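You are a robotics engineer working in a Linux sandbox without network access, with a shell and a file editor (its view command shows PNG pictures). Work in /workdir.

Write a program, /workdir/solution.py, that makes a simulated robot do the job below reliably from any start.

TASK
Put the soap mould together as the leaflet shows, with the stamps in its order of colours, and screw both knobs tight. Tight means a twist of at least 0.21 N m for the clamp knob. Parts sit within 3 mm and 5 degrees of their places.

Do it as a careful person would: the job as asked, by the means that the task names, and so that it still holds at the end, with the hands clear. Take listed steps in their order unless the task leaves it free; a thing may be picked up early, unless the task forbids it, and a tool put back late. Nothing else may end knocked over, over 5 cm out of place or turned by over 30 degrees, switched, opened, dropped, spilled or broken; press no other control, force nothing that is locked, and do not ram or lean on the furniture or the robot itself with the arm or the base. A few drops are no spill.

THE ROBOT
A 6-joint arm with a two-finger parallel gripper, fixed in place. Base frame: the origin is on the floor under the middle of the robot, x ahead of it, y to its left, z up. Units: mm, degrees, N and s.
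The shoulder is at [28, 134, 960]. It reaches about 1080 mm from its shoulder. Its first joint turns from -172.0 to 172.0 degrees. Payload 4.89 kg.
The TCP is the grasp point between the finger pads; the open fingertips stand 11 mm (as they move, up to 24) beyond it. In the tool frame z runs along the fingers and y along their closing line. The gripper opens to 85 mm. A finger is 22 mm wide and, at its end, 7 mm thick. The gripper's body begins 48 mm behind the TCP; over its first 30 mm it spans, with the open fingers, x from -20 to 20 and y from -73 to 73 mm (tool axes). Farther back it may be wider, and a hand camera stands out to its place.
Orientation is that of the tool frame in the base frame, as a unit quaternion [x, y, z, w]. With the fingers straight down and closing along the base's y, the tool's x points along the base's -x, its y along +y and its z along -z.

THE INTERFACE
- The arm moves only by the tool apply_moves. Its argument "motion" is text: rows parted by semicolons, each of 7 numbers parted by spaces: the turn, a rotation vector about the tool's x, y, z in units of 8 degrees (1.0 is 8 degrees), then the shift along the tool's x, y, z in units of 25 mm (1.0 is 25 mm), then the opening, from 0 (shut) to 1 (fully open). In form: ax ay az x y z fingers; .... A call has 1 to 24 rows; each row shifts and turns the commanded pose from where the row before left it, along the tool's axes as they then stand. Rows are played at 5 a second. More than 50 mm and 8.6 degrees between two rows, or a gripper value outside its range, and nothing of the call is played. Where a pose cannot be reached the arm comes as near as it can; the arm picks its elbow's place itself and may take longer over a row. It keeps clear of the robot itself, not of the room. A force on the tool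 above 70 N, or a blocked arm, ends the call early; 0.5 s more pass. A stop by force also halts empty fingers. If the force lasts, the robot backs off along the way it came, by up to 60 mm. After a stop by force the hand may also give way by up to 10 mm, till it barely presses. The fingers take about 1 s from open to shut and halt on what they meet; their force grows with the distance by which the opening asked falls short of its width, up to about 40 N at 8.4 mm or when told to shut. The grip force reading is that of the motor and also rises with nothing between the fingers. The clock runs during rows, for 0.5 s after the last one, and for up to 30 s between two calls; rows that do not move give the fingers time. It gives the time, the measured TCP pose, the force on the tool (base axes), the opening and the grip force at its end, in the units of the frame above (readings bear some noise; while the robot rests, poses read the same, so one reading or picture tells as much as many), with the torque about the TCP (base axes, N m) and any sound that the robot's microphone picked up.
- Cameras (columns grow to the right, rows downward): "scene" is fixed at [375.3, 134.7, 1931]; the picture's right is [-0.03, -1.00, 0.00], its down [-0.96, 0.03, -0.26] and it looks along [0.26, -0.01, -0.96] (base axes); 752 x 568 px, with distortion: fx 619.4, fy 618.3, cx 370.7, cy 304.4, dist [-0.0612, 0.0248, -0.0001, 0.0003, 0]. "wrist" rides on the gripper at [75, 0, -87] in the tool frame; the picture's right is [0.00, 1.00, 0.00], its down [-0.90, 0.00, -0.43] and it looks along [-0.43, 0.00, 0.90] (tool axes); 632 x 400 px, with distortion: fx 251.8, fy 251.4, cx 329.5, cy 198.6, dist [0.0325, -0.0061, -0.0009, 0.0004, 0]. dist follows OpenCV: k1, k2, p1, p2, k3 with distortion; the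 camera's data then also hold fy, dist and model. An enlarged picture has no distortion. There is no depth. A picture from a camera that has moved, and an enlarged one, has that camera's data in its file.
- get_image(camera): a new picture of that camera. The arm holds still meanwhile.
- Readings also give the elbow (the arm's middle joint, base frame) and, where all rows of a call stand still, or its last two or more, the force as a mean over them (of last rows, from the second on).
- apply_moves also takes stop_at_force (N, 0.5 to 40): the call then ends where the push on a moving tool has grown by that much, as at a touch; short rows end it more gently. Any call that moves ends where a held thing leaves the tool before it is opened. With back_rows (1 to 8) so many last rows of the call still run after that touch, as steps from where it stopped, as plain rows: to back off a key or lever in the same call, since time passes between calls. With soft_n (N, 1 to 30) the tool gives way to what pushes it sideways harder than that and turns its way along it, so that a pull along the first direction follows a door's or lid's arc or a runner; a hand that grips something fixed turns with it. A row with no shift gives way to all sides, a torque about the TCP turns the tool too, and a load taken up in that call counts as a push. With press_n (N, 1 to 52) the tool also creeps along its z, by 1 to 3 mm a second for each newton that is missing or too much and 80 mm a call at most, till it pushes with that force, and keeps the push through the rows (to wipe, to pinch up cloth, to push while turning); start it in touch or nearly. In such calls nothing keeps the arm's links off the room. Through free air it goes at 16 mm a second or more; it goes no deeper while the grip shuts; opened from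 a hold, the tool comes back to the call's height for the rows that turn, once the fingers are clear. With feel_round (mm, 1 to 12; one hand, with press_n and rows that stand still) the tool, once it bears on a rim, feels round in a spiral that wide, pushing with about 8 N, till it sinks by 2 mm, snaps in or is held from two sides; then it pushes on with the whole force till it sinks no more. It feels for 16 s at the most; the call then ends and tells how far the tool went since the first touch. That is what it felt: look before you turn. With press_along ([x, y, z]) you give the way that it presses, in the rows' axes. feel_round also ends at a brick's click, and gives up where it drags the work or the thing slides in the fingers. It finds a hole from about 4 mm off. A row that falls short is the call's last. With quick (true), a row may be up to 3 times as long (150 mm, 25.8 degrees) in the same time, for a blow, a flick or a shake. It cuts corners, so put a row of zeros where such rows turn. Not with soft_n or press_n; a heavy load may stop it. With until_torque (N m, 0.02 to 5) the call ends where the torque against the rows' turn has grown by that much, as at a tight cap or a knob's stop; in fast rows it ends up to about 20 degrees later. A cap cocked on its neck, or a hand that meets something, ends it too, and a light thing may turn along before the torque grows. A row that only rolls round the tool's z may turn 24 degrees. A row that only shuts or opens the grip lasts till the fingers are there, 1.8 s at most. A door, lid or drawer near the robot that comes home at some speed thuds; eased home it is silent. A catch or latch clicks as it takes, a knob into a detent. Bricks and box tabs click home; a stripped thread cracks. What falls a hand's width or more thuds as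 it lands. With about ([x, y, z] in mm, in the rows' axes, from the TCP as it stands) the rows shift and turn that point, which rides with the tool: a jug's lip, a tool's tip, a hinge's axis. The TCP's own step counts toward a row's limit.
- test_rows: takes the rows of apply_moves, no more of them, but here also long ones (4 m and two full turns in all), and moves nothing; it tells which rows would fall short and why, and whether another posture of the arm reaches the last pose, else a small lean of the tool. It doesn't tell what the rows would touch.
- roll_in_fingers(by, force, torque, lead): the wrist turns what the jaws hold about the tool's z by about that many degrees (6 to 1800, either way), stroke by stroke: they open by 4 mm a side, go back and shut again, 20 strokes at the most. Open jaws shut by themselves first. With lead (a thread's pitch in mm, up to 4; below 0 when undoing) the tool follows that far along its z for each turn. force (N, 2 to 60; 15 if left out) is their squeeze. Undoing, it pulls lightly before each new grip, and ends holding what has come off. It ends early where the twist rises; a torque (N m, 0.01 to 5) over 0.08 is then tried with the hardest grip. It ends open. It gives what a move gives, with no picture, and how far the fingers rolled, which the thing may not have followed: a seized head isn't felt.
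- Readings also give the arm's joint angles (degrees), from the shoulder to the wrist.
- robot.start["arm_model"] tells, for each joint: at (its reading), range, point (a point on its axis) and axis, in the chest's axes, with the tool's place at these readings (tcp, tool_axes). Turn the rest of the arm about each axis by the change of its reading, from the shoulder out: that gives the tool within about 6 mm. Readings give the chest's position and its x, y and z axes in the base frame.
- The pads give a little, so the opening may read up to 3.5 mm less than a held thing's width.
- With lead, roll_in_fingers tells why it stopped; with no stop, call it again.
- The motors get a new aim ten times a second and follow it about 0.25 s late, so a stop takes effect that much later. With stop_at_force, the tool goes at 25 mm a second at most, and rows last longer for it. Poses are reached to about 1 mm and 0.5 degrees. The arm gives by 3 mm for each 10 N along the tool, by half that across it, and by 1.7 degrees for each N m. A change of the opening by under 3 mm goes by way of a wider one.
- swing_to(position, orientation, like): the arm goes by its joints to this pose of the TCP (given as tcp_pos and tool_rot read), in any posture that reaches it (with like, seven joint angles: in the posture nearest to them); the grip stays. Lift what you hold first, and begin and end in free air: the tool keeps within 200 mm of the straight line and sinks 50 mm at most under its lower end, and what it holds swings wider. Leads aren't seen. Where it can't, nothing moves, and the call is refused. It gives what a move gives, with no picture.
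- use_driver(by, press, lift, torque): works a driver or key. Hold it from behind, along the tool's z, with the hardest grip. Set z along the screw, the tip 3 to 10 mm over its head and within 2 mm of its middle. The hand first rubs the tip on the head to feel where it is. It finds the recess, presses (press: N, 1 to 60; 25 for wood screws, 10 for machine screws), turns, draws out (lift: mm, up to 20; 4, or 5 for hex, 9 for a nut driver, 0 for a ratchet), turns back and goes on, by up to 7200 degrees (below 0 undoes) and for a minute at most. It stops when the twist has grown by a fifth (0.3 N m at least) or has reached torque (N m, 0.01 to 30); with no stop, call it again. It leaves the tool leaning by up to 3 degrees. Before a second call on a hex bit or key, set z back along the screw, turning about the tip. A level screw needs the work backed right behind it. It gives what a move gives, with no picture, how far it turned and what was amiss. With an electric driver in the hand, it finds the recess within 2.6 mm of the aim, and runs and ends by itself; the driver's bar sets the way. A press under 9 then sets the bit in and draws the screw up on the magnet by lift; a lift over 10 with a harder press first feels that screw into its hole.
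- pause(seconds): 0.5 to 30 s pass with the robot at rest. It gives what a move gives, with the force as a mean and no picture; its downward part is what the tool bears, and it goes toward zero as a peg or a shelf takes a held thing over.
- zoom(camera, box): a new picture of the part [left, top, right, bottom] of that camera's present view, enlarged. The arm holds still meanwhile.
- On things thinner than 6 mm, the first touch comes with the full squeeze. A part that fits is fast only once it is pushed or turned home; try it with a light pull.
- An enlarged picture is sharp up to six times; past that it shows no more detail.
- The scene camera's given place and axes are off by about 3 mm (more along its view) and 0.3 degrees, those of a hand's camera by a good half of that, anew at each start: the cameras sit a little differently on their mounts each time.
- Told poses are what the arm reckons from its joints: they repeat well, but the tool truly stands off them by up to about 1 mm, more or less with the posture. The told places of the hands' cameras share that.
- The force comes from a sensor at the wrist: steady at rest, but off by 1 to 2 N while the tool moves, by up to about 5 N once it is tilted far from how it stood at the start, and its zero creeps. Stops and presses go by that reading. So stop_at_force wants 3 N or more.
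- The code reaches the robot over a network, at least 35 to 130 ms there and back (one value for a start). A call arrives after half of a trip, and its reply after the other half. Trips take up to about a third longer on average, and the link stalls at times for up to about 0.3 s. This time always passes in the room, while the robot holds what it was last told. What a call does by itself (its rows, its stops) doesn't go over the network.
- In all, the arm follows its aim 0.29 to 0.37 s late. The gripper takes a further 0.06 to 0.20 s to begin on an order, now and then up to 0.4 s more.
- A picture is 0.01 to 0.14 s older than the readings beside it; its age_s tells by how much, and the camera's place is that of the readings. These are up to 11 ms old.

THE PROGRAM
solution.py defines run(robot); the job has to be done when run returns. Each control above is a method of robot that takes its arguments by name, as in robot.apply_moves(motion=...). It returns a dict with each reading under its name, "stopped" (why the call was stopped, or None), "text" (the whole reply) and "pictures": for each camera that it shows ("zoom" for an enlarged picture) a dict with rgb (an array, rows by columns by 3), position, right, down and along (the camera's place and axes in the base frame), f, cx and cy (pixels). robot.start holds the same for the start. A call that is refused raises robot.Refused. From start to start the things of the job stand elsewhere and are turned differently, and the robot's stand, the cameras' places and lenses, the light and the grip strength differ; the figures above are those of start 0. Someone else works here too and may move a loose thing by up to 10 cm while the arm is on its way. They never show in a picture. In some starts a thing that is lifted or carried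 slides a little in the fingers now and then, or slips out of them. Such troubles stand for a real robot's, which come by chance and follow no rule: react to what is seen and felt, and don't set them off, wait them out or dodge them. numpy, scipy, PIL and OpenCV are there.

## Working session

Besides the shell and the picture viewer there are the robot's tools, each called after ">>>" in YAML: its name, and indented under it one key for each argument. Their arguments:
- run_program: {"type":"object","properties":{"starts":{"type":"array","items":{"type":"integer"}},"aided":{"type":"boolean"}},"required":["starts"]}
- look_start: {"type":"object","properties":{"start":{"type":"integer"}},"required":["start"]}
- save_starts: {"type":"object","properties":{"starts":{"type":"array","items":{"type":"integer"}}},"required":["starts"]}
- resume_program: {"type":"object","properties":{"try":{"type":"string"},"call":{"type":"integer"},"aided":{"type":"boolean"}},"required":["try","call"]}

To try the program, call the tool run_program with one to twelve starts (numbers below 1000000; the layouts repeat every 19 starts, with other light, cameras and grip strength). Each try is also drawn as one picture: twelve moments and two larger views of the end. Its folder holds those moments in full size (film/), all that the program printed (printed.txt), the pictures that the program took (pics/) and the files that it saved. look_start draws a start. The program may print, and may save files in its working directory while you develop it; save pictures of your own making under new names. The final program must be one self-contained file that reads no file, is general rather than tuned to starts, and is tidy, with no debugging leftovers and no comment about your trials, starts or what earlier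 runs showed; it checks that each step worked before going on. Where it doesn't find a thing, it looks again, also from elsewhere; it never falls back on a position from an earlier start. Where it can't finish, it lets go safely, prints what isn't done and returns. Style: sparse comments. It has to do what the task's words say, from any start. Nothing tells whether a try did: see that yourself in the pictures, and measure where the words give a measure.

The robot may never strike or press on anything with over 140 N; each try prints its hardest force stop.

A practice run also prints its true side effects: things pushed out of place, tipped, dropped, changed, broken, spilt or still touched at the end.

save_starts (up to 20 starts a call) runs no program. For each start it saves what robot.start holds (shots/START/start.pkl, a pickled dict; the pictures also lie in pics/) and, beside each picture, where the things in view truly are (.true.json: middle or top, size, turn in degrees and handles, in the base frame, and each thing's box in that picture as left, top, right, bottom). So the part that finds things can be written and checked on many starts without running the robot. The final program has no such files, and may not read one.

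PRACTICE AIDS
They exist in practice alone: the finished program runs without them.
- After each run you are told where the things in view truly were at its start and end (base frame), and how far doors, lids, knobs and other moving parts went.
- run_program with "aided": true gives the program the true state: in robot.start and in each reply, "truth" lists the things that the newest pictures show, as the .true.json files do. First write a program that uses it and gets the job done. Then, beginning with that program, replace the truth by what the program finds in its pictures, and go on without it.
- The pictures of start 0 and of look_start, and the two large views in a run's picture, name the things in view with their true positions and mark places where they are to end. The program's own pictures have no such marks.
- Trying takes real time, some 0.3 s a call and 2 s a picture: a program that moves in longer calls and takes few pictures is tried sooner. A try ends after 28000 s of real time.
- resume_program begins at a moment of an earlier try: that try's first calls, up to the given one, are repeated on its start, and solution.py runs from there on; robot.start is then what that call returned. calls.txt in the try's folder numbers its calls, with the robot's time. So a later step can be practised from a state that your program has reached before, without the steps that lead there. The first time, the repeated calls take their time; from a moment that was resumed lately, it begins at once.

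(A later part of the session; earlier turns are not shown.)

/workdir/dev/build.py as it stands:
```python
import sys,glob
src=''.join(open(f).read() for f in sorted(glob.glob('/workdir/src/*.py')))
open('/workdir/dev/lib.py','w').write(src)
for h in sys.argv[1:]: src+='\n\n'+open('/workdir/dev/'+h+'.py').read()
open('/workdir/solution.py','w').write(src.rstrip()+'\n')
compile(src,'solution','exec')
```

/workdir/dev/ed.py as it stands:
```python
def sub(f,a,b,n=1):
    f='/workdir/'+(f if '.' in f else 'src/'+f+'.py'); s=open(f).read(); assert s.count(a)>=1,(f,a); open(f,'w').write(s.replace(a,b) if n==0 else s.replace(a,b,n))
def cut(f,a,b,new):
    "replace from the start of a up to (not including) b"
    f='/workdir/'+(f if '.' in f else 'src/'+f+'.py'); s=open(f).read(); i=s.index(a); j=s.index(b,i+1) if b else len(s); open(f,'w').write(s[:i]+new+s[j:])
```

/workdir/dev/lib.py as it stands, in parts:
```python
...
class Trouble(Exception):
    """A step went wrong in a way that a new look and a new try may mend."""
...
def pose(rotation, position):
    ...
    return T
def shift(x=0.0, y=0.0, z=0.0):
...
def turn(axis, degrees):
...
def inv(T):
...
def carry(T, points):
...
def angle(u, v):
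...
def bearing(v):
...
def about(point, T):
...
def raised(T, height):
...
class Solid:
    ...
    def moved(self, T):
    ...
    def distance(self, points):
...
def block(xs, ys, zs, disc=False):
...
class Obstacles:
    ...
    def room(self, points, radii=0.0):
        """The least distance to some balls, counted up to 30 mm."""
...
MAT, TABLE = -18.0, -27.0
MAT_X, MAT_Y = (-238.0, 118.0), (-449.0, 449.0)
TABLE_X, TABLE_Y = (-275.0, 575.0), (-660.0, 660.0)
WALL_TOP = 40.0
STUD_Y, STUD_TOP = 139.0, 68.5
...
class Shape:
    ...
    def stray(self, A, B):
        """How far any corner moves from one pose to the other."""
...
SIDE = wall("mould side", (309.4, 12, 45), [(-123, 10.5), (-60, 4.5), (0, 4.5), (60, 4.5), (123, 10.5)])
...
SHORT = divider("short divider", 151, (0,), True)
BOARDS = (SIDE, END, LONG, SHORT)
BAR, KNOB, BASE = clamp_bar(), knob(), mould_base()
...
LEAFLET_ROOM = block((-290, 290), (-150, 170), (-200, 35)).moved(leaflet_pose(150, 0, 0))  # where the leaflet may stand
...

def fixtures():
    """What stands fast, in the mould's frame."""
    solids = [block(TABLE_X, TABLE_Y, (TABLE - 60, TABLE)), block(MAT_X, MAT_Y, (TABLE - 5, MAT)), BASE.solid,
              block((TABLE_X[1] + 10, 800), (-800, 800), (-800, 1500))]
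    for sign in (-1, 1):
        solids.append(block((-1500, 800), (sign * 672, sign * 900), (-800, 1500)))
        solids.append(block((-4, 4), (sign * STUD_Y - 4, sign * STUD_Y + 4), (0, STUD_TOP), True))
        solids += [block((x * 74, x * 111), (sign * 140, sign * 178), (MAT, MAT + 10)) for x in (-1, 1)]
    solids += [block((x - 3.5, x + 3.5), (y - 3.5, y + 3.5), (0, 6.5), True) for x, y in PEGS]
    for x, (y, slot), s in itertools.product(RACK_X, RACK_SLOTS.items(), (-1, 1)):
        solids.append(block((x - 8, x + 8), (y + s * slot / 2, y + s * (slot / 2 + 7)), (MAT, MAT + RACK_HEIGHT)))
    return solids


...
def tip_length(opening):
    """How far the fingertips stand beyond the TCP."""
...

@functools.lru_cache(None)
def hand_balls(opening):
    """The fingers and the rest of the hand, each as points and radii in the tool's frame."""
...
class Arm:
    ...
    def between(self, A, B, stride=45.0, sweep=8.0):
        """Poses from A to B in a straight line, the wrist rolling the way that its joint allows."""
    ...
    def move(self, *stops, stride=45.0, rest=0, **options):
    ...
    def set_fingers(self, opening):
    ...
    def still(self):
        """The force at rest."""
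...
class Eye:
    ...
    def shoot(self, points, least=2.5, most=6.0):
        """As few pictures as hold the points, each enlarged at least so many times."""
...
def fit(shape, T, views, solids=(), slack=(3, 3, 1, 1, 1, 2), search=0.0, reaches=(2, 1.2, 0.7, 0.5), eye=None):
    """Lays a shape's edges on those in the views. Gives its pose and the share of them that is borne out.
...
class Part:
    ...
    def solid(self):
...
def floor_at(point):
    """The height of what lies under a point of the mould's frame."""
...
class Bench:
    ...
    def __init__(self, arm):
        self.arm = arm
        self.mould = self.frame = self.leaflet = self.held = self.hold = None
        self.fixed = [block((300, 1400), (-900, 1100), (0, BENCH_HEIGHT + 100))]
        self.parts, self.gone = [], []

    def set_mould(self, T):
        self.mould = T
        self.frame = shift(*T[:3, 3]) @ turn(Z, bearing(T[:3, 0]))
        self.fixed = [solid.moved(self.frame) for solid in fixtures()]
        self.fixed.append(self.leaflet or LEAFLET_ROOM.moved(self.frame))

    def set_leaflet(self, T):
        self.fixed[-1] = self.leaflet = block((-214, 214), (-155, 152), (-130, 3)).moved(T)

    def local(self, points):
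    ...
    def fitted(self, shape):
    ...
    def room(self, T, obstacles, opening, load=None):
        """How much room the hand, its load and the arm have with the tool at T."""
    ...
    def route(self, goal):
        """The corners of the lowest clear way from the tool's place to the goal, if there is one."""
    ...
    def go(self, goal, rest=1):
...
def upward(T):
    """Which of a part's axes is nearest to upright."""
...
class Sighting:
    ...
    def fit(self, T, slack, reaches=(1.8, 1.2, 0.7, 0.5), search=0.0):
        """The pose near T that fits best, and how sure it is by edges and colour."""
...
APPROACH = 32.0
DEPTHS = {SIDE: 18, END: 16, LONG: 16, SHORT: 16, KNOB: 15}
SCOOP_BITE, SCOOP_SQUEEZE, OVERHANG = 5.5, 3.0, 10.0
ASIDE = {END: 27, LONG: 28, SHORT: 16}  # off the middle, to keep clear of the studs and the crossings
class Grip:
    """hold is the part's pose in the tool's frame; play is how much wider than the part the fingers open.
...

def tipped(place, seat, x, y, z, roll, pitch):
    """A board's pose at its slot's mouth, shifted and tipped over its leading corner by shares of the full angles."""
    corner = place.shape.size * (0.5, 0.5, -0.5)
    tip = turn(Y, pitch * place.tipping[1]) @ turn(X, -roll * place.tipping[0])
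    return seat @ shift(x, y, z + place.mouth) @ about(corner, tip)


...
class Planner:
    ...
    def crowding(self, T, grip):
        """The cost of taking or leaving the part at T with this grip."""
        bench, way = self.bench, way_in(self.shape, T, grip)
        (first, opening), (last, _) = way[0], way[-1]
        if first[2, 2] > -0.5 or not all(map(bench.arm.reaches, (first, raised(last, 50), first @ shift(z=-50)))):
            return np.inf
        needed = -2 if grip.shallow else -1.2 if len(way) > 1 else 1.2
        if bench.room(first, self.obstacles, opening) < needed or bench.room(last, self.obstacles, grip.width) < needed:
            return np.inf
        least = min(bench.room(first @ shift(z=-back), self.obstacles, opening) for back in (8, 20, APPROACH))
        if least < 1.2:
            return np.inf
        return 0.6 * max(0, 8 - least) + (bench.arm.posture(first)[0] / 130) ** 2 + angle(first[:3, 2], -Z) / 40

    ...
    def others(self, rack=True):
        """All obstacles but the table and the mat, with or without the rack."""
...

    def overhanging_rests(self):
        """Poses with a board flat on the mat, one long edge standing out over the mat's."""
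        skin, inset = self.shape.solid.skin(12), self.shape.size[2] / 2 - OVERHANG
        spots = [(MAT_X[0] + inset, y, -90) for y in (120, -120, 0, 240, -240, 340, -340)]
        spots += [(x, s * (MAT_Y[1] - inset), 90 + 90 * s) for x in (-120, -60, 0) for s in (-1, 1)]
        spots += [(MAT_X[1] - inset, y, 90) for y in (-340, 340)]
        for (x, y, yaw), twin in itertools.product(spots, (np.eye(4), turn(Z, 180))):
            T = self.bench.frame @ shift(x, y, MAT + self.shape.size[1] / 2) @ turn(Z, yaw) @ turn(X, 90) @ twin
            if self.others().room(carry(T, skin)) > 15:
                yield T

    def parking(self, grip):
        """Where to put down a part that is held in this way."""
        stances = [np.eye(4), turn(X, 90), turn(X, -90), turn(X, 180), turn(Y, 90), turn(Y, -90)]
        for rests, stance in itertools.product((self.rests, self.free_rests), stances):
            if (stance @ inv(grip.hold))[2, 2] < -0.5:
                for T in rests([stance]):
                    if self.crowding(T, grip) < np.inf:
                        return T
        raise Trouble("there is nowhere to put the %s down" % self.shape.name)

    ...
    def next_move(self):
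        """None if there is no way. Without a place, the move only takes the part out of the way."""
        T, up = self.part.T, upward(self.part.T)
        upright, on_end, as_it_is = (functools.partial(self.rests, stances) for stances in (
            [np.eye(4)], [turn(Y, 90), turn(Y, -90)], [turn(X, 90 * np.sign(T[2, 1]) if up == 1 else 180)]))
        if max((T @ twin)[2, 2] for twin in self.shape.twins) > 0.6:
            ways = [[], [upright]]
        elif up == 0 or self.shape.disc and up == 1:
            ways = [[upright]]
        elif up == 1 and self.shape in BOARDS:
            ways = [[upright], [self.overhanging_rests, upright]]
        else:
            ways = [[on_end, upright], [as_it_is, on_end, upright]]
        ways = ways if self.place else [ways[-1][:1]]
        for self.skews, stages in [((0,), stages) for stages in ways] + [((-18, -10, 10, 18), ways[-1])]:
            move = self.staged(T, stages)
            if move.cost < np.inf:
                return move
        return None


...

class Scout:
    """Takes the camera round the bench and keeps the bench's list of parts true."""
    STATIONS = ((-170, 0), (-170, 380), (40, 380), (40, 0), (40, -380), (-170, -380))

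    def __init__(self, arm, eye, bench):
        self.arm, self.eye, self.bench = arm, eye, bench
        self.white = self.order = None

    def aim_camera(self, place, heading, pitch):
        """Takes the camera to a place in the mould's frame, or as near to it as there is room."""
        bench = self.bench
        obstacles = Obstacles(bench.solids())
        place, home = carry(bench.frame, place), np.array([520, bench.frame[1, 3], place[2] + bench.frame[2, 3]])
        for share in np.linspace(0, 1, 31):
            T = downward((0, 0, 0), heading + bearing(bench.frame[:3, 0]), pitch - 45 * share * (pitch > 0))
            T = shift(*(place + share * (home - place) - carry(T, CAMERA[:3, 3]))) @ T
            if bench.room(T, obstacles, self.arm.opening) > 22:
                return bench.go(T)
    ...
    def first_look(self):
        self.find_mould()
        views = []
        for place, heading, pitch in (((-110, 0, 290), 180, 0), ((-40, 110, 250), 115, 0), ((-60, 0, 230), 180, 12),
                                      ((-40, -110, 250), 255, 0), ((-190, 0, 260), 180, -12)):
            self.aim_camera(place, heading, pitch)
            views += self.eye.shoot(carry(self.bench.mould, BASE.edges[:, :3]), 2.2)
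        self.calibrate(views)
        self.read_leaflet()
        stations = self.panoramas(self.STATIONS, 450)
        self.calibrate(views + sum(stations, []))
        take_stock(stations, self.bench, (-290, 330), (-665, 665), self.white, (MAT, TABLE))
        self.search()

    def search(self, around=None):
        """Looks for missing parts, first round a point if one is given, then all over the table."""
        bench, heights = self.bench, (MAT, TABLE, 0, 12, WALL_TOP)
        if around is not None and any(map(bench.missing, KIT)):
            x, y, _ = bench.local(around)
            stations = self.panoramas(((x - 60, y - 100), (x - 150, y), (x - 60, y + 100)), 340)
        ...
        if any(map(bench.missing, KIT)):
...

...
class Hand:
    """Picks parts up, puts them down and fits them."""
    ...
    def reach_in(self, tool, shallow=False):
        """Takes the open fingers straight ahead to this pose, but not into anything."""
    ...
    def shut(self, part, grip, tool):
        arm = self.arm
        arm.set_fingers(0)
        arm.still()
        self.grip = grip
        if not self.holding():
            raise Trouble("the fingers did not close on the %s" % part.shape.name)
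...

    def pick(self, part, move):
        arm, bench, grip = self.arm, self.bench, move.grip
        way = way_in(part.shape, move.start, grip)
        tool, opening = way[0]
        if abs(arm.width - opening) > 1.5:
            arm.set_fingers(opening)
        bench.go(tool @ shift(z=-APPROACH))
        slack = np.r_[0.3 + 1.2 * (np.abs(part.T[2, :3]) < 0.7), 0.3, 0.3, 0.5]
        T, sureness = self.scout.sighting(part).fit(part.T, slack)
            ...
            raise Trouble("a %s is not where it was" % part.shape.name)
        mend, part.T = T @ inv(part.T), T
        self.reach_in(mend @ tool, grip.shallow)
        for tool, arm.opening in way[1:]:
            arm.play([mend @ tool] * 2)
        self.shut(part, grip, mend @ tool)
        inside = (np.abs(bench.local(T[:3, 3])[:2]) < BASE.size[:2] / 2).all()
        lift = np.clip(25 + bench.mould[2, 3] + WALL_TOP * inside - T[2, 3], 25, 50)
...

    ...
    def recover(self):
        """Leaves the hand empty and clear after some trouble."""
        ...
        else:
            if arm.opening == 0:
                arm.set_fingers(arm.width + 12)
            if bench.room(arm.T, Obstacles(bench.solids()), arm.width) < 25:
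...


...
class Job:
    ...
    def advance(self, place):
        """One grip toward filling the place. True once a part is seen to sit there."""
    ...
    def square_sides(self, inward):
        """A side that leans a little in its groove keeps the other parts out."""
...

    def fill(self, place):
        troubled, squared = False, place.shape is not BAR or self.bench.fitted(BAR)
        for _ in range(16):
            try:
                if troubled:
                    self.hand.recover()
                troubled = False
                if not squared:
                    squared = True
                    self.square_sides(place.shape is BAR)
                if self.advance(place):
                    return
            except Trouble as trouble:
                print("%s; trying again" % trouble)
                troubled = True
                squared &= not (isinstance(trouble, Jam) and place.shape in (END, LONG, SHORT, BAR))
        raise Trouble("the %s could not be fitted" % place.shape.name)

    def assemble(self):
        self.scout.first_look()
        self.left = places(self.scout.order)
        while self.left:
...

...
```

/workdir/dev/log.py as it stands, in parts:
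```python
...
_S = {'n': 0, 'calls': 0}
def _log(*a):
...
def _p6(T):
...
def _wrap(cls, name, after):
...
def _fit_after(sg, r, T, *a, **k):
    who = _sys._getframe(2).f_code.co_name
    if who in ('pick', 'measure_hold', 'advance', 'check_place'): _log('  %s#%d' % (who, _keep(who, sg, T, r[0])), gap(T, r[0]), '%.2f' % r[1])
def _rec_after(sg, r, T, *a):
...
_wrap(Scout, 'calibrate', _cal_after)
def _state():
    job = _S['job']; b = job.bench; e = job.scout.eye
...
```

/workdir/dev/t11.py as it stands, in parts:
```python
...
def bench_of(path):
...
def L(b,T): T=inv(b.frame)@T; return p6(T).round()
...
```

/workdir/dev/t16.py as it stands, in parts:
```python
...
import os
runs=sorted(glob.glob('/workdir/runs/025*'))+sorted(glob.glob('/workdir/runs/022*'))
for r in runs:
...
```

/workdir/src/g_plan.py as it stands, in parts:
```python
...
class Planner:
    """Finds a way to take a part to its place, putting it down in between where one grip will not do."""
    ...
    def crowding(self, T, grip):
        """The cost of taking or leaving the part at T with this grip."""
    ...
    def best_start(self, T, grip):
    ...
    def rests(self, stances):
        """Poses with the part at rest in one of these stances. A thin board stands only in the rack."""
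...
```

```bash
cd /workdir; cat > /tmp/e.py <<'E'
from ed import *
sub('g_plan','SCOOP_BITE, SCOOP_SQUEEZE, OVERHANG = 5.5, 3.0, 10.0','SCOOP_BITE, SCOOP_DEPTH, SCOOP_PLAY, OVERHANG = 4.5, 14.0, 18.0, 13.5')
cut('g_plan','@functools.lru_cache(None)\ndef grips_of','def tipped','''def hold_of(shape, closing, entry, offset, depth, pitch=0):
    """The hold with the fingertips this deep on a part; closing and entry are along the part's axes."""
    width, thickness = np.abs([closing, entry]) @ shape.size
    lean = np.radians(pitch)
    tips = offset + 11 * np.cos(lean) * np.clip(pitch / 45, -1, 1), 0, depth - thickness / 2 - 11 * abs(np.sin(lean))
    axes = np.array([np.cross(closing, entry), closing, entry]).T
    return inv(pose(axes, 0) @ shift(*tips) @ turn(Y, pitch) @ shift(z=-tip_length(width)))


@functools.lru_cache(None)
def grips_of(shape):
    aside = ASIDE.get(shape, 0)
    steepest = 0 if shape is KNOB else 30 if shape.disc else 15
    ways = [(Y, sign * Z, DEPTHS.get(shape, 9.5)) for sign in (-1, 1)]
    offsets = [0]
    if not shape.disc:
        ways += [(Z, sign * Y, 11 if shape.thin else min(shape.size[1] - 1.8, 16)) for sign in (-1, 1)]
        ways += [(-closing, entry, depth) for closing, entry, depth in ways]
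        offsets = {0} | {sign * (aside + more) for sign in (-1, 1) for more in (0, 18, 36)}
    grips = []
    for (closing, entry, depth), offset, pitch, share in itertools.product(
            ways, offsets, (0, 14, -14, 28, -28, 37, -37, 45, -45, 53, -53), (1, 0.8)):
        width, thickness = np.abs([closing, entry]) @ shape.size
        fitting = bool(entry[2] < 0 and abs(pitch) <= steepest)
        hold = hold_of(shape, closing, entry, offset, share * (depth + 7 * (abs(pitch) > 20 and thickness > 30)), pitch)
        cost = abs(pitch) / 10 + 6 * (1 - share) + abs(abs(offset) - aside * fitting) / (4 if shape is SHORT else 12)
        cost += (offset > 0) * (2 if shape is SHORT else 0.3)
        for play, dearer in ((14, 0), (7, 2.5)):
            if all((shape.solid.moved(hold).distance(points) - radii).min() > 2
                   for points, radii in hand_balls(round(width + play))[1:]):
                grips.append(Grip(hold, width, play, cost + dearer, fitting))
        if shape.thin and closing[2] and pitch == 0 and share == 1:
            hold = hold_of(shape, closing, entry, offset, thickness)
            grips.append(Grip(hold, width, 7, cost + 15, fitting=False, shallow=True))
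    for closing, offset, slope in itertools.product((Y, -Y), range(-60, 61, 20), (22, 34, 46)):
        if shape in BOARDS and abs(offset) < shape.size[0] / 5:
            hold = hold_of(shape, closing, -Z, offset, SCOOP_DEPTH)
            grips.append(Grip(hold, shape.size[1], 14, slope / 2 + abs(offset) / 12, fitting=False, scoop=slope))
    return sorted(grips, key=lambda grip: grip.cost)


def way_in(shape, T, grip):
    """The fingers' opening, and the tool's poses from where it arrives to where it shuts.

    To scoop, the lower fingertip goes under the board's overhanging edge, raises that, and slides further in.
    """
    if not grip.scoop or upward(T) != 1:
        return grip.width + grip.play, [T @ inv(grip.hold)]
    face, opening = np.sign(T[2, 1]), grip.width + SCOOP_PLAY
    hinge, lip = (shape.size * (0, -face, end) / 2 for end in (-1, 1))
    rising = [T @ about(hinge, turn(X, -face * slope))
              for slope in np.linspace(0, grip.scoop - 90 + angle(T[:3, 2], Z), 8)]
    under, tool = (rising[-1] @ shift(y=face * more) @ inv(grip.hold) for more in (SCOOP_PLAY / 2, 1.5))
    bite = SCOOP_BITE / np.cos(np.radians(grip.scoop))
    tip_only = under @ shift(z=bite - tip_length(opening) + carry(grip.hold, lip)[2])
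    arc = [shift(*carry(step, lip) - carry(rising[-1], lip)) @ tip_only for step in rising]
    return opening, [raised(arc[0], -4)] + arc + [under, under, tool]


''')
sub('g_plan','''        bench, way = self.bench, way_in(self.shape, T, grip)
        (first, opening), (last, _) = way[0], way[-1]
        if first[2, 2] > -0.5 or not all(map(bench.arm.reaches, (first, raised(last, 50), first @ shift(z=-50)))):
            return np.inf
        needed = -2 if grip.shallow else -1.2 if len(way) > 1 else 1.2
''','''        bench, (opening, way) = self.bench, way_in(self.shape, T, grip)
        first, last = way[0], way[-1]
        if first[2, 2] > (-0.5 if len(way) == 1 else 0):
            return np.inf
        if not all(map(bench.arm.reaches, (first, raised(last, 50), first @ shift(z=-50)))):
            return np.inf
        needed = -2 if grip.shallow else 1.2
''')
cut('g_plan','    def overhanging_rests','    def parking','''    def overhanging_rests(self):
        """Poses with a board flat on the table, one long edge standing out over the table's front."""
        skin, x = self.shape.solid.skin(12), TABLE_X[0] + self.shape.size[2] / 2 - OVERHANG
        for y, twin in itertools.product((480, 450, 520, 560, 380, 300, 220, 140, -480), (np.eye(4), turn(Z, 180))):
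            T = self.bench.table @ shift(x, y, TABLE + self.shape.size[1] / 2) @ turn(Z, -90) @ turn(X, 90) @ twin
            if self.others().room(carry(T, skin)) > 15:
                yield T

''')
sub('g_plan','ways = [[upright], [self.overhanging_rests, upright]]','ways = [[upright], [self.overhanging_rests, upright]] + [[on_end, upright]] * (self.shape is not SIDE)')
sub('h_job','''        way = way_in(part.shape, move.start, grip)
        tool, opening = way[0]
        if abs(arm.width - opening) > 1.5:
            arm.set_fingers(opening)
        bench.go(tool @ shift(z=-APPROACH))
''','''        opening, way = way_in(part.shape, move.start, grip)
        if abs(arm.width - opening) > 1.5:
            arm.set_fingers(opening)
        bench.go(way[0] @ shift(z=-APPROACH))
''')
sub('h_job','''        mend, part.T = T @ inv(part.T), T
        self.reach_in(mend @ tool, grip.shallow)
        for tool, arm.opening in way[1:]:
            arm.play([mend @ tool] * 2)
        self.shut(part, grip, mend @ tool)
''','''        way, part.T = [T @ inv(part.T) @ tool for tool in way], T
        self.reach_in(way[0], grip.shallow)
        if len(way) > 1:
            arm.play(way[1:-1])
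            arm.opening = grip.width + 2
            arm.move(way[-1], rest=1)
        self.shut(part, grip, way[-1])
''')
sub('h_job','''        arm.set_fingers(0)
        arm.still()
        self.grip = grip
''','''        arm.set_fingers(grip.width - 14 if grip.shallow else 0)  # the tips come forward as the fingers shut
        arm.still()
        self.grip = grip
''')
sub('h_job','''            if arm.opening == 0:
''','''            if self.grip and arm.opening < self.grip.width:
''')
sub('b_kit','TABLE_X, TABLE_Y = (-275.0, 575.0)','TABLE_X, TABLE_Y = (-278.0, 575.0)')
cut('b_kit','def fixtures','    solids += [block((x - 3.5','''def surroundings():
    """The table and the walls round it."""
    return ([block(TABLE_X, TABLE_Y, (TABLE - 60, TABLE)), block((TABLE_X[1] + 10, 800), (-800, 800), (-800, 1500))]
            + [block((-1500, 800), (sign * 672, sign * 900), (-800, 1500)) for sign in (-1, 1)])


def fixtures():
    """The mat, the base and the rack, in the mould's frame."""
    solids = [block(MAT_X, MAT_Y, (TABLE - 5, MAT)), BASE.solid]
    for sign in (-1, 1):
        solids.append(block((-4, 4), (sign * STUD_Y - 4, sign * STUD_Y + 4), (0, STUD_TOP), True))
        solids += [block((x * 74, x * 111), (sign * 140, sign * 178), (MAT, MAT + 10)) for x in (-1, 1)]
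''')
sub('e_bench','self.mould = self.frame = self.leaflet','self.mould = self.frame = self.table = self.leaflet')
sub('e_bench','''    def set_mould(self, T):
        self.mould = T
        self.frame = shift(*T[:3, 3]) @ turn(Z, bearing(T[:3, 0]))
        self.fixed = [solid.moved(self.frame) for solid in fixtures()]
        self.fixed.append(self.leaflet or LEAFLET_ROOM.moved(self.frame))
''','''    def set_mould(self, T):
        """Until parts are listed, the table's place is told by the mould's."""
        self.mould = T
        self.frame = shift(*T[:3, 3]) @ turn(Z, bearing(T[:3, 0]))
        self.table = self.table if self.parts else self.frame
        table, *walls = (solid.moved(self.table) for solid in surroundings())
        self.fixed = [table] + [solid.moved(self.frame) for solid in fixtures()] + walls
        self.fixed.append(self.leaflet or LEAFLET_ROOM.moved(self.frame))
''')
sub('h_job','''    def search(self, around=None):
''','''    def check_mould(self):
        """The mat can be pushed along the table, and what stands on it goes with it."""
        bench, views = self.bench, []
        for place, heading, pitch in BASE_VIEWS[:2]:
            self.aim_camera(place, heading, pitch)
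            views += self.eye.shoot(carry(bench.mould, BASE.edges[:, :3]), 2.2)
        solids = [part.solid for part in bench.parts]
        fits = [fit(BASE, bench.mould, views, solids, (5, 5, 0.2, 0.05, 0.05, 2), search, (4, 3, 2, 1.2, 0.7, 0.5))
                for search in (0, 10, 30)]
        T, backing = max(fits, key=lambda found: found[1])
        if backing > 0.6 and BASE.stray(T, bench.mould) > 1.2:
            for part in bench.parts:
                if floor_at(bench.local(part.T[:3, 3])) > TABLE:
                    part.T = T @ inv(bench.mould) @ part.T
            bench.set_mould(T)

    def search(self, around=None):
''')
sub('h_job','''        for place, heading, pitch in (((-110, 0, 290), 180, 0), ((-40, 110, 250), 115, 0), ((-60, 0, 230), 180, 12),
                                      ((-40, -110, 250), 255, 0), ((-190, 0, 260), 180, -12)):
''','''        for place, heading, pitch in BASE_VIEWS:
''')
sub('h_job','''class Scout:
    """Takes the camera round the bench and keeps the bench's list of parts true."""
    STATIONS = ((-170, 0), (-170, 380), (40, 380), (40, 0), (40, -380), (-170, -380))
''','''STATIONS = ((-170, 0), (-170, 380), (40, 380), (40, 0), (40, -380), (-170, -380))
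BASE_VIEWS = (((-110, 0, 290), 180, 0), ((-40, 110, 250), 115, 0), ((-60, 0, 230), 180, 12),  # place, heading, pitch
              ((-40, -110, 250), 255, 0), ((-190, 0, 260), 180, -12))


class Scout:
    """Takes the camera round the bench and keeps the bench's list of parts true."""
''')
sub('h_job','self.STATIONS','STATIONS',0)
cut('h_job','    def fill(self, place):','    def assemble','''    def fill(self, place):
        troubles, mended, squared = 0, 0, place.shape is not BAR or self.bench.fitted(BAR)
        for _ in range(18):
            try:
                if mended < troubles:
                    self.hand.recover()
                    if troubles % 3 == 0 or not squared:
                        self.scout.check_mould()
                mended = troubles
                if not squared:
                    squared = True
                    self.square_sides(place.shape is BAR)
                if self.advance(place):
                    return
            except Trouble as trouble:
                print("%s; trying again" % trouble)
                troubles += 1
                squared &= not isinstance(trouble, Jam)
        raise Trouble("the %s could not be fitted" % place.shape.name)

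''')
sub('dev/log.py',"if who in ('pick',","if who in ('pick',")
sub('dev/log.py',"def _state():","_wrap(Scout, 'check_mould', lambda s, r: _log('mould', s.bench.mould[:3, 3], round(bearing(s.bench.mould[:3, 0]), 2)))\ndef _state():")
E
./py /tmp/e.py; python dev/build.py; time ./py dev/t15.py | cut -c1-200
```

```text
022_start62/state09 mould side [-263.   45.  -21.  -90.   -0.  -90.]
   stage c17.5 hold [40.  0. 33.] play 14 sh False tool [-90.  -0. -90.] -> [180.   0. -90.] part [-200.   80.    4.    0.    0.   90.] 1 s
   F c0.9 hold [ 0.  0. 29.] play 14 sh False tool [180.   0. -90.] -> [-180.   -0.   90.] part [-78.  -0.  18.  -0.   0. -90.] 0 s
022_start62/state09 mould end [-33. 505. -21. -90.   0.  29.]
   stage c19.1 hold [ 3.  0. 21.] play 14 sh False tool [-180.   14. -151.] -> [180.  14. -90.] part [-271.  560.  -22.  -90.    0.   90.] 3 s
   stage c15.8 hold [ 0.  0. 30.] play 14 sh False tool [-90.   0. -90.] -> [-180.    0. -180.] part [ -50. -550.   -7.    0.    0.    0.] 1 s
   F c2.3 hold [27.  0. 28.] play 14 sh False tool [180.   0.   0.] -> [180.  -0. 180.] part [  0. 123.  20.  -0.  -0. 180.] 0 s
022_start60/state10 mould end [-48. 480. -21.  90.   0.  -4.]
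   stage c26.0 hold [45.  0. 19.] play 7 sh False tool [180.   0.  -4.] -> [180.   0. -90.] part [-272.  450.  -22.   90.    0.  -90.] 3 s
   stage c15.8 hold [ 0.  0. 30.] play 14 sh False tool [90.  0. 90.] -> [180.   0. -90.] part [-200.   80.    2.    0.    0.   90.] 1 s
   F c1.8 hold [27.  0. 28.] play 14 sh False tool [-180.    0.   90.] -> [-180.   -0.  180.] part [  0. 123.  20.   0.  -0. 180.] 0 s
022_start60/state11 mould end [-48. 480. -21.  90.   0.  -4.]
   stage c25.5 hold [45.  0. 19.] play 7 sh False tool [180.   0.  -4.] -> [180.   0. -90.] part [-272.  450.  -22.   90.    0.  -90.] 3 s
   stage c14.9 hold [ 0.  0. 30.] play 14 sh False tool [90.  0. 90.] -> [-180.    0. -180.] part [ -50. -280.    2.    0.    0.    0.] 0 s
   F c1.2 hold [27.  0. 28.] play 14 sh False tool [-180.    0. -180.] -> [-180.   -0.  180.] part [   0. -123.   20.   -0.    0.   -0.] 0 s
022_start71/state13 short divider
   stage c31.6 hold [ 0.  0. 21.] play 7 sh True tool [180.   0.  80.] -> [180.   0. -90.] part [-272.  520.  -25.   90.    0.  -90.] 2 s
   stage c16.0 hold [ 0.  0. 30.] play 14 sh False tool [-90.   0. -90.] -> [180.   0. 180.] part [-60. 302.   2.   0.   0.   0.] 0 s
   F c3.0 hold [16.  0. 28.] play 14 sh False tool [180.   0. 180.] -> [180.   0. 180.] part [-0. -0. 20.  0. -0. -0.] 0 s
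022_start71/state13 short divider
   stage c31.5 hold [ 0.  0. 21.] play 7 sh True tool [ 180.    0. -100.] -> [180.   0. -90.] part [-272.  520.  -25.   90.    0.  -90.] 2 s
   stage c16.0 hold [ 0.  0. 30.] play 14 sh False tool [-90.   0. -90.] -> [180.   0. 180.] part [-60. 302.   2.   0.   0.   0.] 0 s
   F c3.0 hold [16.  0. 28.] play 14 sh False tool [180.   0. 180.] -> [180.   0. 180.] part [-0. -0. 20.  0. -0. -0.] 0 s
022_start71/state12 long divider
   stage c29.0 hold [ 0.  0. 21.] play 7 sh True tool [180.   0.  80.] -> [180.   0. -90.] part [-272.  520.  -25.   90.    0.  -90.] 2 s
   stage c13.4 hold [ 0.  0. 30.] play 14 sh False tool [-90.   0. -90.] -> [180.   0. 180.] part [-60. 302.   2.   0.   0.   0.] 0 s
   F c0.4 hold [28.  0. 28.] play 14 sh False tool [180.   0. 180.] -> [-180.    0.  -90.] part [-0. -0. 20. -0. -0. 90.] 0 s
022_start71/state12 long divider
   stage c28.9 hold [ 0.  0. 21.] play 7 sh True tool [ 180.    0. -100.] -> [180.   0. -90.] part [-272.  520.  -25.   90.    0.  -90.] 2 s
   stage c13.4 hold [ 0.  0. 30.] play 14 sh False tool [-90.   0. -90.] -> [180.   0. 180.] part [-60. 302.   2.   0.   0.   0.] 0 s
   F c0.4 hold [28.  0. 28.] play 14 sh False tool [180.   0. 180.] -> [-180.    0.  -90.] part [-0. -0. 20. -0. -0. 90.] 0 s
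022_start74/state08 mould side
  NONE 5
022_start74/state08 mould side
  NONE 5
real	0m32.059s
user	0m31.921s
sys	0m0.101s
```

```bash
cd /workdir; sed -i 's/OVERHANG = 4.5, 14.0, 18.0, 13.5/OVERHANG = 4.5, 14.0, 18.0, 11.0/' src/g_plan.py; python dev/build.py; cat > dev/t17.py <<'E'
from t11 import *
import os
for r in sorted(glob.glob('runs/022*')):
  for st in ('08',):
    b,pl=bench_of(r+'/state%s.pkl'%st); p=[p for p in b.parts if p.shape is pl.shape and not p.fitted][0]
    p.T=b.frame@shift(-170,-140,MAT+pl.shape.size[1]/2)@turn(Z,80)@turn(X,90)
    P=Planner(b,p,pl); rests=list(P.overhanging_rests())
    out=[]
    for T in rests[::2]:
        sc=min(((P.best_start(T,g)[0]+g.cost,g.scoop) for g in grips_of(SIDE) if g.scoop))
        pu=min(P.crowding(T,g)+g.cost for g in grips_of(SIDE) if not g.scoop and (T@inv(g.hold))[2,2]<-0.9)
        out.append((int(L(b,T)[1]),round(sc[0],1),sc[1],round(pu,1)))
    print(os.path.basename(r),b.frame[:2,3].round(),[(q.shape.name,L(b,q.T)[:2].tolist()) for q in b.parts if L(b,q.T)[0]<-200 and L(b,q.T)[1]>100],str(out).replace('np.float64',''),flush=True)
E
./py dev/t17.py
```

```text
022_start59 [715. 276.] [] [(480, (12.8), 22, (0.1)), (450, (12.8), 22, (1.6))]
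022_start60 [765. 175.] [] [(480, (12.9), 22, (0.1)), (450, (12.9), 22, (1.6)), (380, (12.9), 22, inf), (300, (12.9), 22, inf), (220, (13.0), 22, inf), (140, (13.0), 22, inf), (-480, (18.4), 34, (0.1))]
022_start61 [715. 275.] [] [(480, (12.8), 22, (0.1)), (450, (12.8), 22, (1.6)), (380, (12.8), 22, inf), (300, (12.9), 22, inf), (220, (12.9), 22, inf), (140, (12.9), 22, inf), (-480, inf, 22, (1.6))]
022_start62 [715. 175.] [] [(480, (12.8), 22, (0.1)), (450, (12.8), 22, (1.6)), (380, (12.9), 22, inf), (300, (12.9), 22, inf), (220, (12.9), 22, inf), (140, (13.0), 22, inf), (-480, (18.4), 34, (0.1))]
022_start63 [615. 325.] [] [(480, (18.4), 34, (0.0)), (450, (18.4), 34, (1.6)), (380, (18.4), 34, inf), (300, (18.5), 34, inf), (220, (17.8), 22, inf), (140, (12.8), 22, inf), (-480, inf, 22, (0.1))]
022_start69 [665. 175.] [] [(480, (12.8), 22, (0.1)), (450, (12.8), 22, (1.6)), (380, (12.8), 22, inf), (300, (12.9), 22, inf), (220, (12.9), 22, inf), (140, (12.9), 22, inf), (-480, (20.1), 34, (0.1))]
022_start70 [665. 175.] [] [(480, (12.8), 22, (0.1)), (450, (12.8), 22, (1.6)), (380, (12.8), 22, inf), (300, (12.9), 22, inf), (220, (12.9), 22, inf), (140, (12.9), 22, inf), (-480, (20.1), 34, (0.1))]
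022_start71 [816. 225.] [] [(480, (12.9), 22, (0.1)), (450, (12.9), 22, (1.6)), (380, (12.9), 22, inf), (300, (12.9), 22, inf), (220, (13.0), 22, inf)]
022_start72 [665. 225.] [] [(480, (14.5), 22, (0.1)), (450, (12.8), 22, (1.6)), (380, (12.8), 22, inf), (300, (12.8), 22, inf), (220, (12.9), 22, inf), (140, (12.9), 22, inf)]
022_start73 [665. 275.] [] [(480, (18.5), 34, (0.1)), (450, (16.1), 22, (1.6)), (380, (12.8), 22, inf), (300, (12.8), 22, inf), (220, (12.9), 22, inf), (140, (12.9), 22, inf)]
022_start74 [815. 225.] [] [(480, (12.9), 22, (0.1)), (450, (12.9), 22, (1.6)), (380, (12.9), 22, inf), (300, (12.9), 22, inf), (220, (13.0), 22, inf), (140, (13.0), 22, inf), (-480, (18.5), 34, (0.1))]
022_start75 [765. 175.] [] [(480, (12.9), 22, (0.1)), (450, (12.9), 22, (1.6)), (380, (12.9), 22, inf), (300, (12.9), 22, inf), (220, (13.0), 22, inf), (140, (13.0), 22, inf), (-480, (18.4), 34, (0.1))]
```

```bash
cd /workdir; ./py dev/t15.py | tail -8 | cut -c1-200; cat > dev/drop.py <<'E'
DROPS = {}
_insert = Hand.insert
_rng = np.random.default_rng()
def _drop_insert(hand, place, seat):
    job = _S['job']; name = place.shape.name.split()[-1] if place.shape.disc else place.shape.name
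    if not DROPS.get(name): return _insert(hand, place, seat)
    mode = DROPS[name].pop(0)
    if mode is None: return _insert(hand, place, seat)
    arm, bench = hand.arm, hand.bench
    goal = raised(seat, place.mouth + 24) @ inv(bench.hold)
    way, last = [], arm.aim
    for T in bench.route(goal): way += arm.between(last, T, 20); last = T
    n = int(len(way) * mode)
    if n: arm.play(way[:n])
    _log('DROP', name, mode, _p6(arm.T @ bench.hold))
    arm.opening = min(85, hand.grip.width + 25)
    arm.play(way[n:n + 4] + way[n:n + 4][-1:] * 3 or [arm.aim] * 4); arm.set_fingers(0)
    raise Trouble('dropped on purpose')
Hand.insert = _drop_insert
E
cat > dev/r.py <<'E'
ONLY=[8,9,10,11,12,13]
DROPS={'long divider':[0.25],'short divider':[0.3]}
E
python dev/build.py log drop r
```

```text
022_start71/state12 long divider
   stage c28.9 hold [ 0.  0. 21.] play 7 sh True tool [ 180.    0. -100.] -> [180.   0. -90.] part [-269.  520.  -25.   90.    0.  -90.] 2 s
   stage c13.4 hold [ 0.  0. 30.] play 14 sh False tool [-90.   0. -90.] -> [180.   0. 180.] part [-60. 302.   2.   0.   0.   0.] 0 s
   F c0.4 hold [28.  0. 28.] play 14 sh False tool [180.   0. 180.] -> [-180.    0.  -90.] part [-0. -0. 20. -0. -0. 90.] 0 s
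022_start74/state08 mould side
  NONE 3
022_start74/state08 mould side
  NONE 4
```

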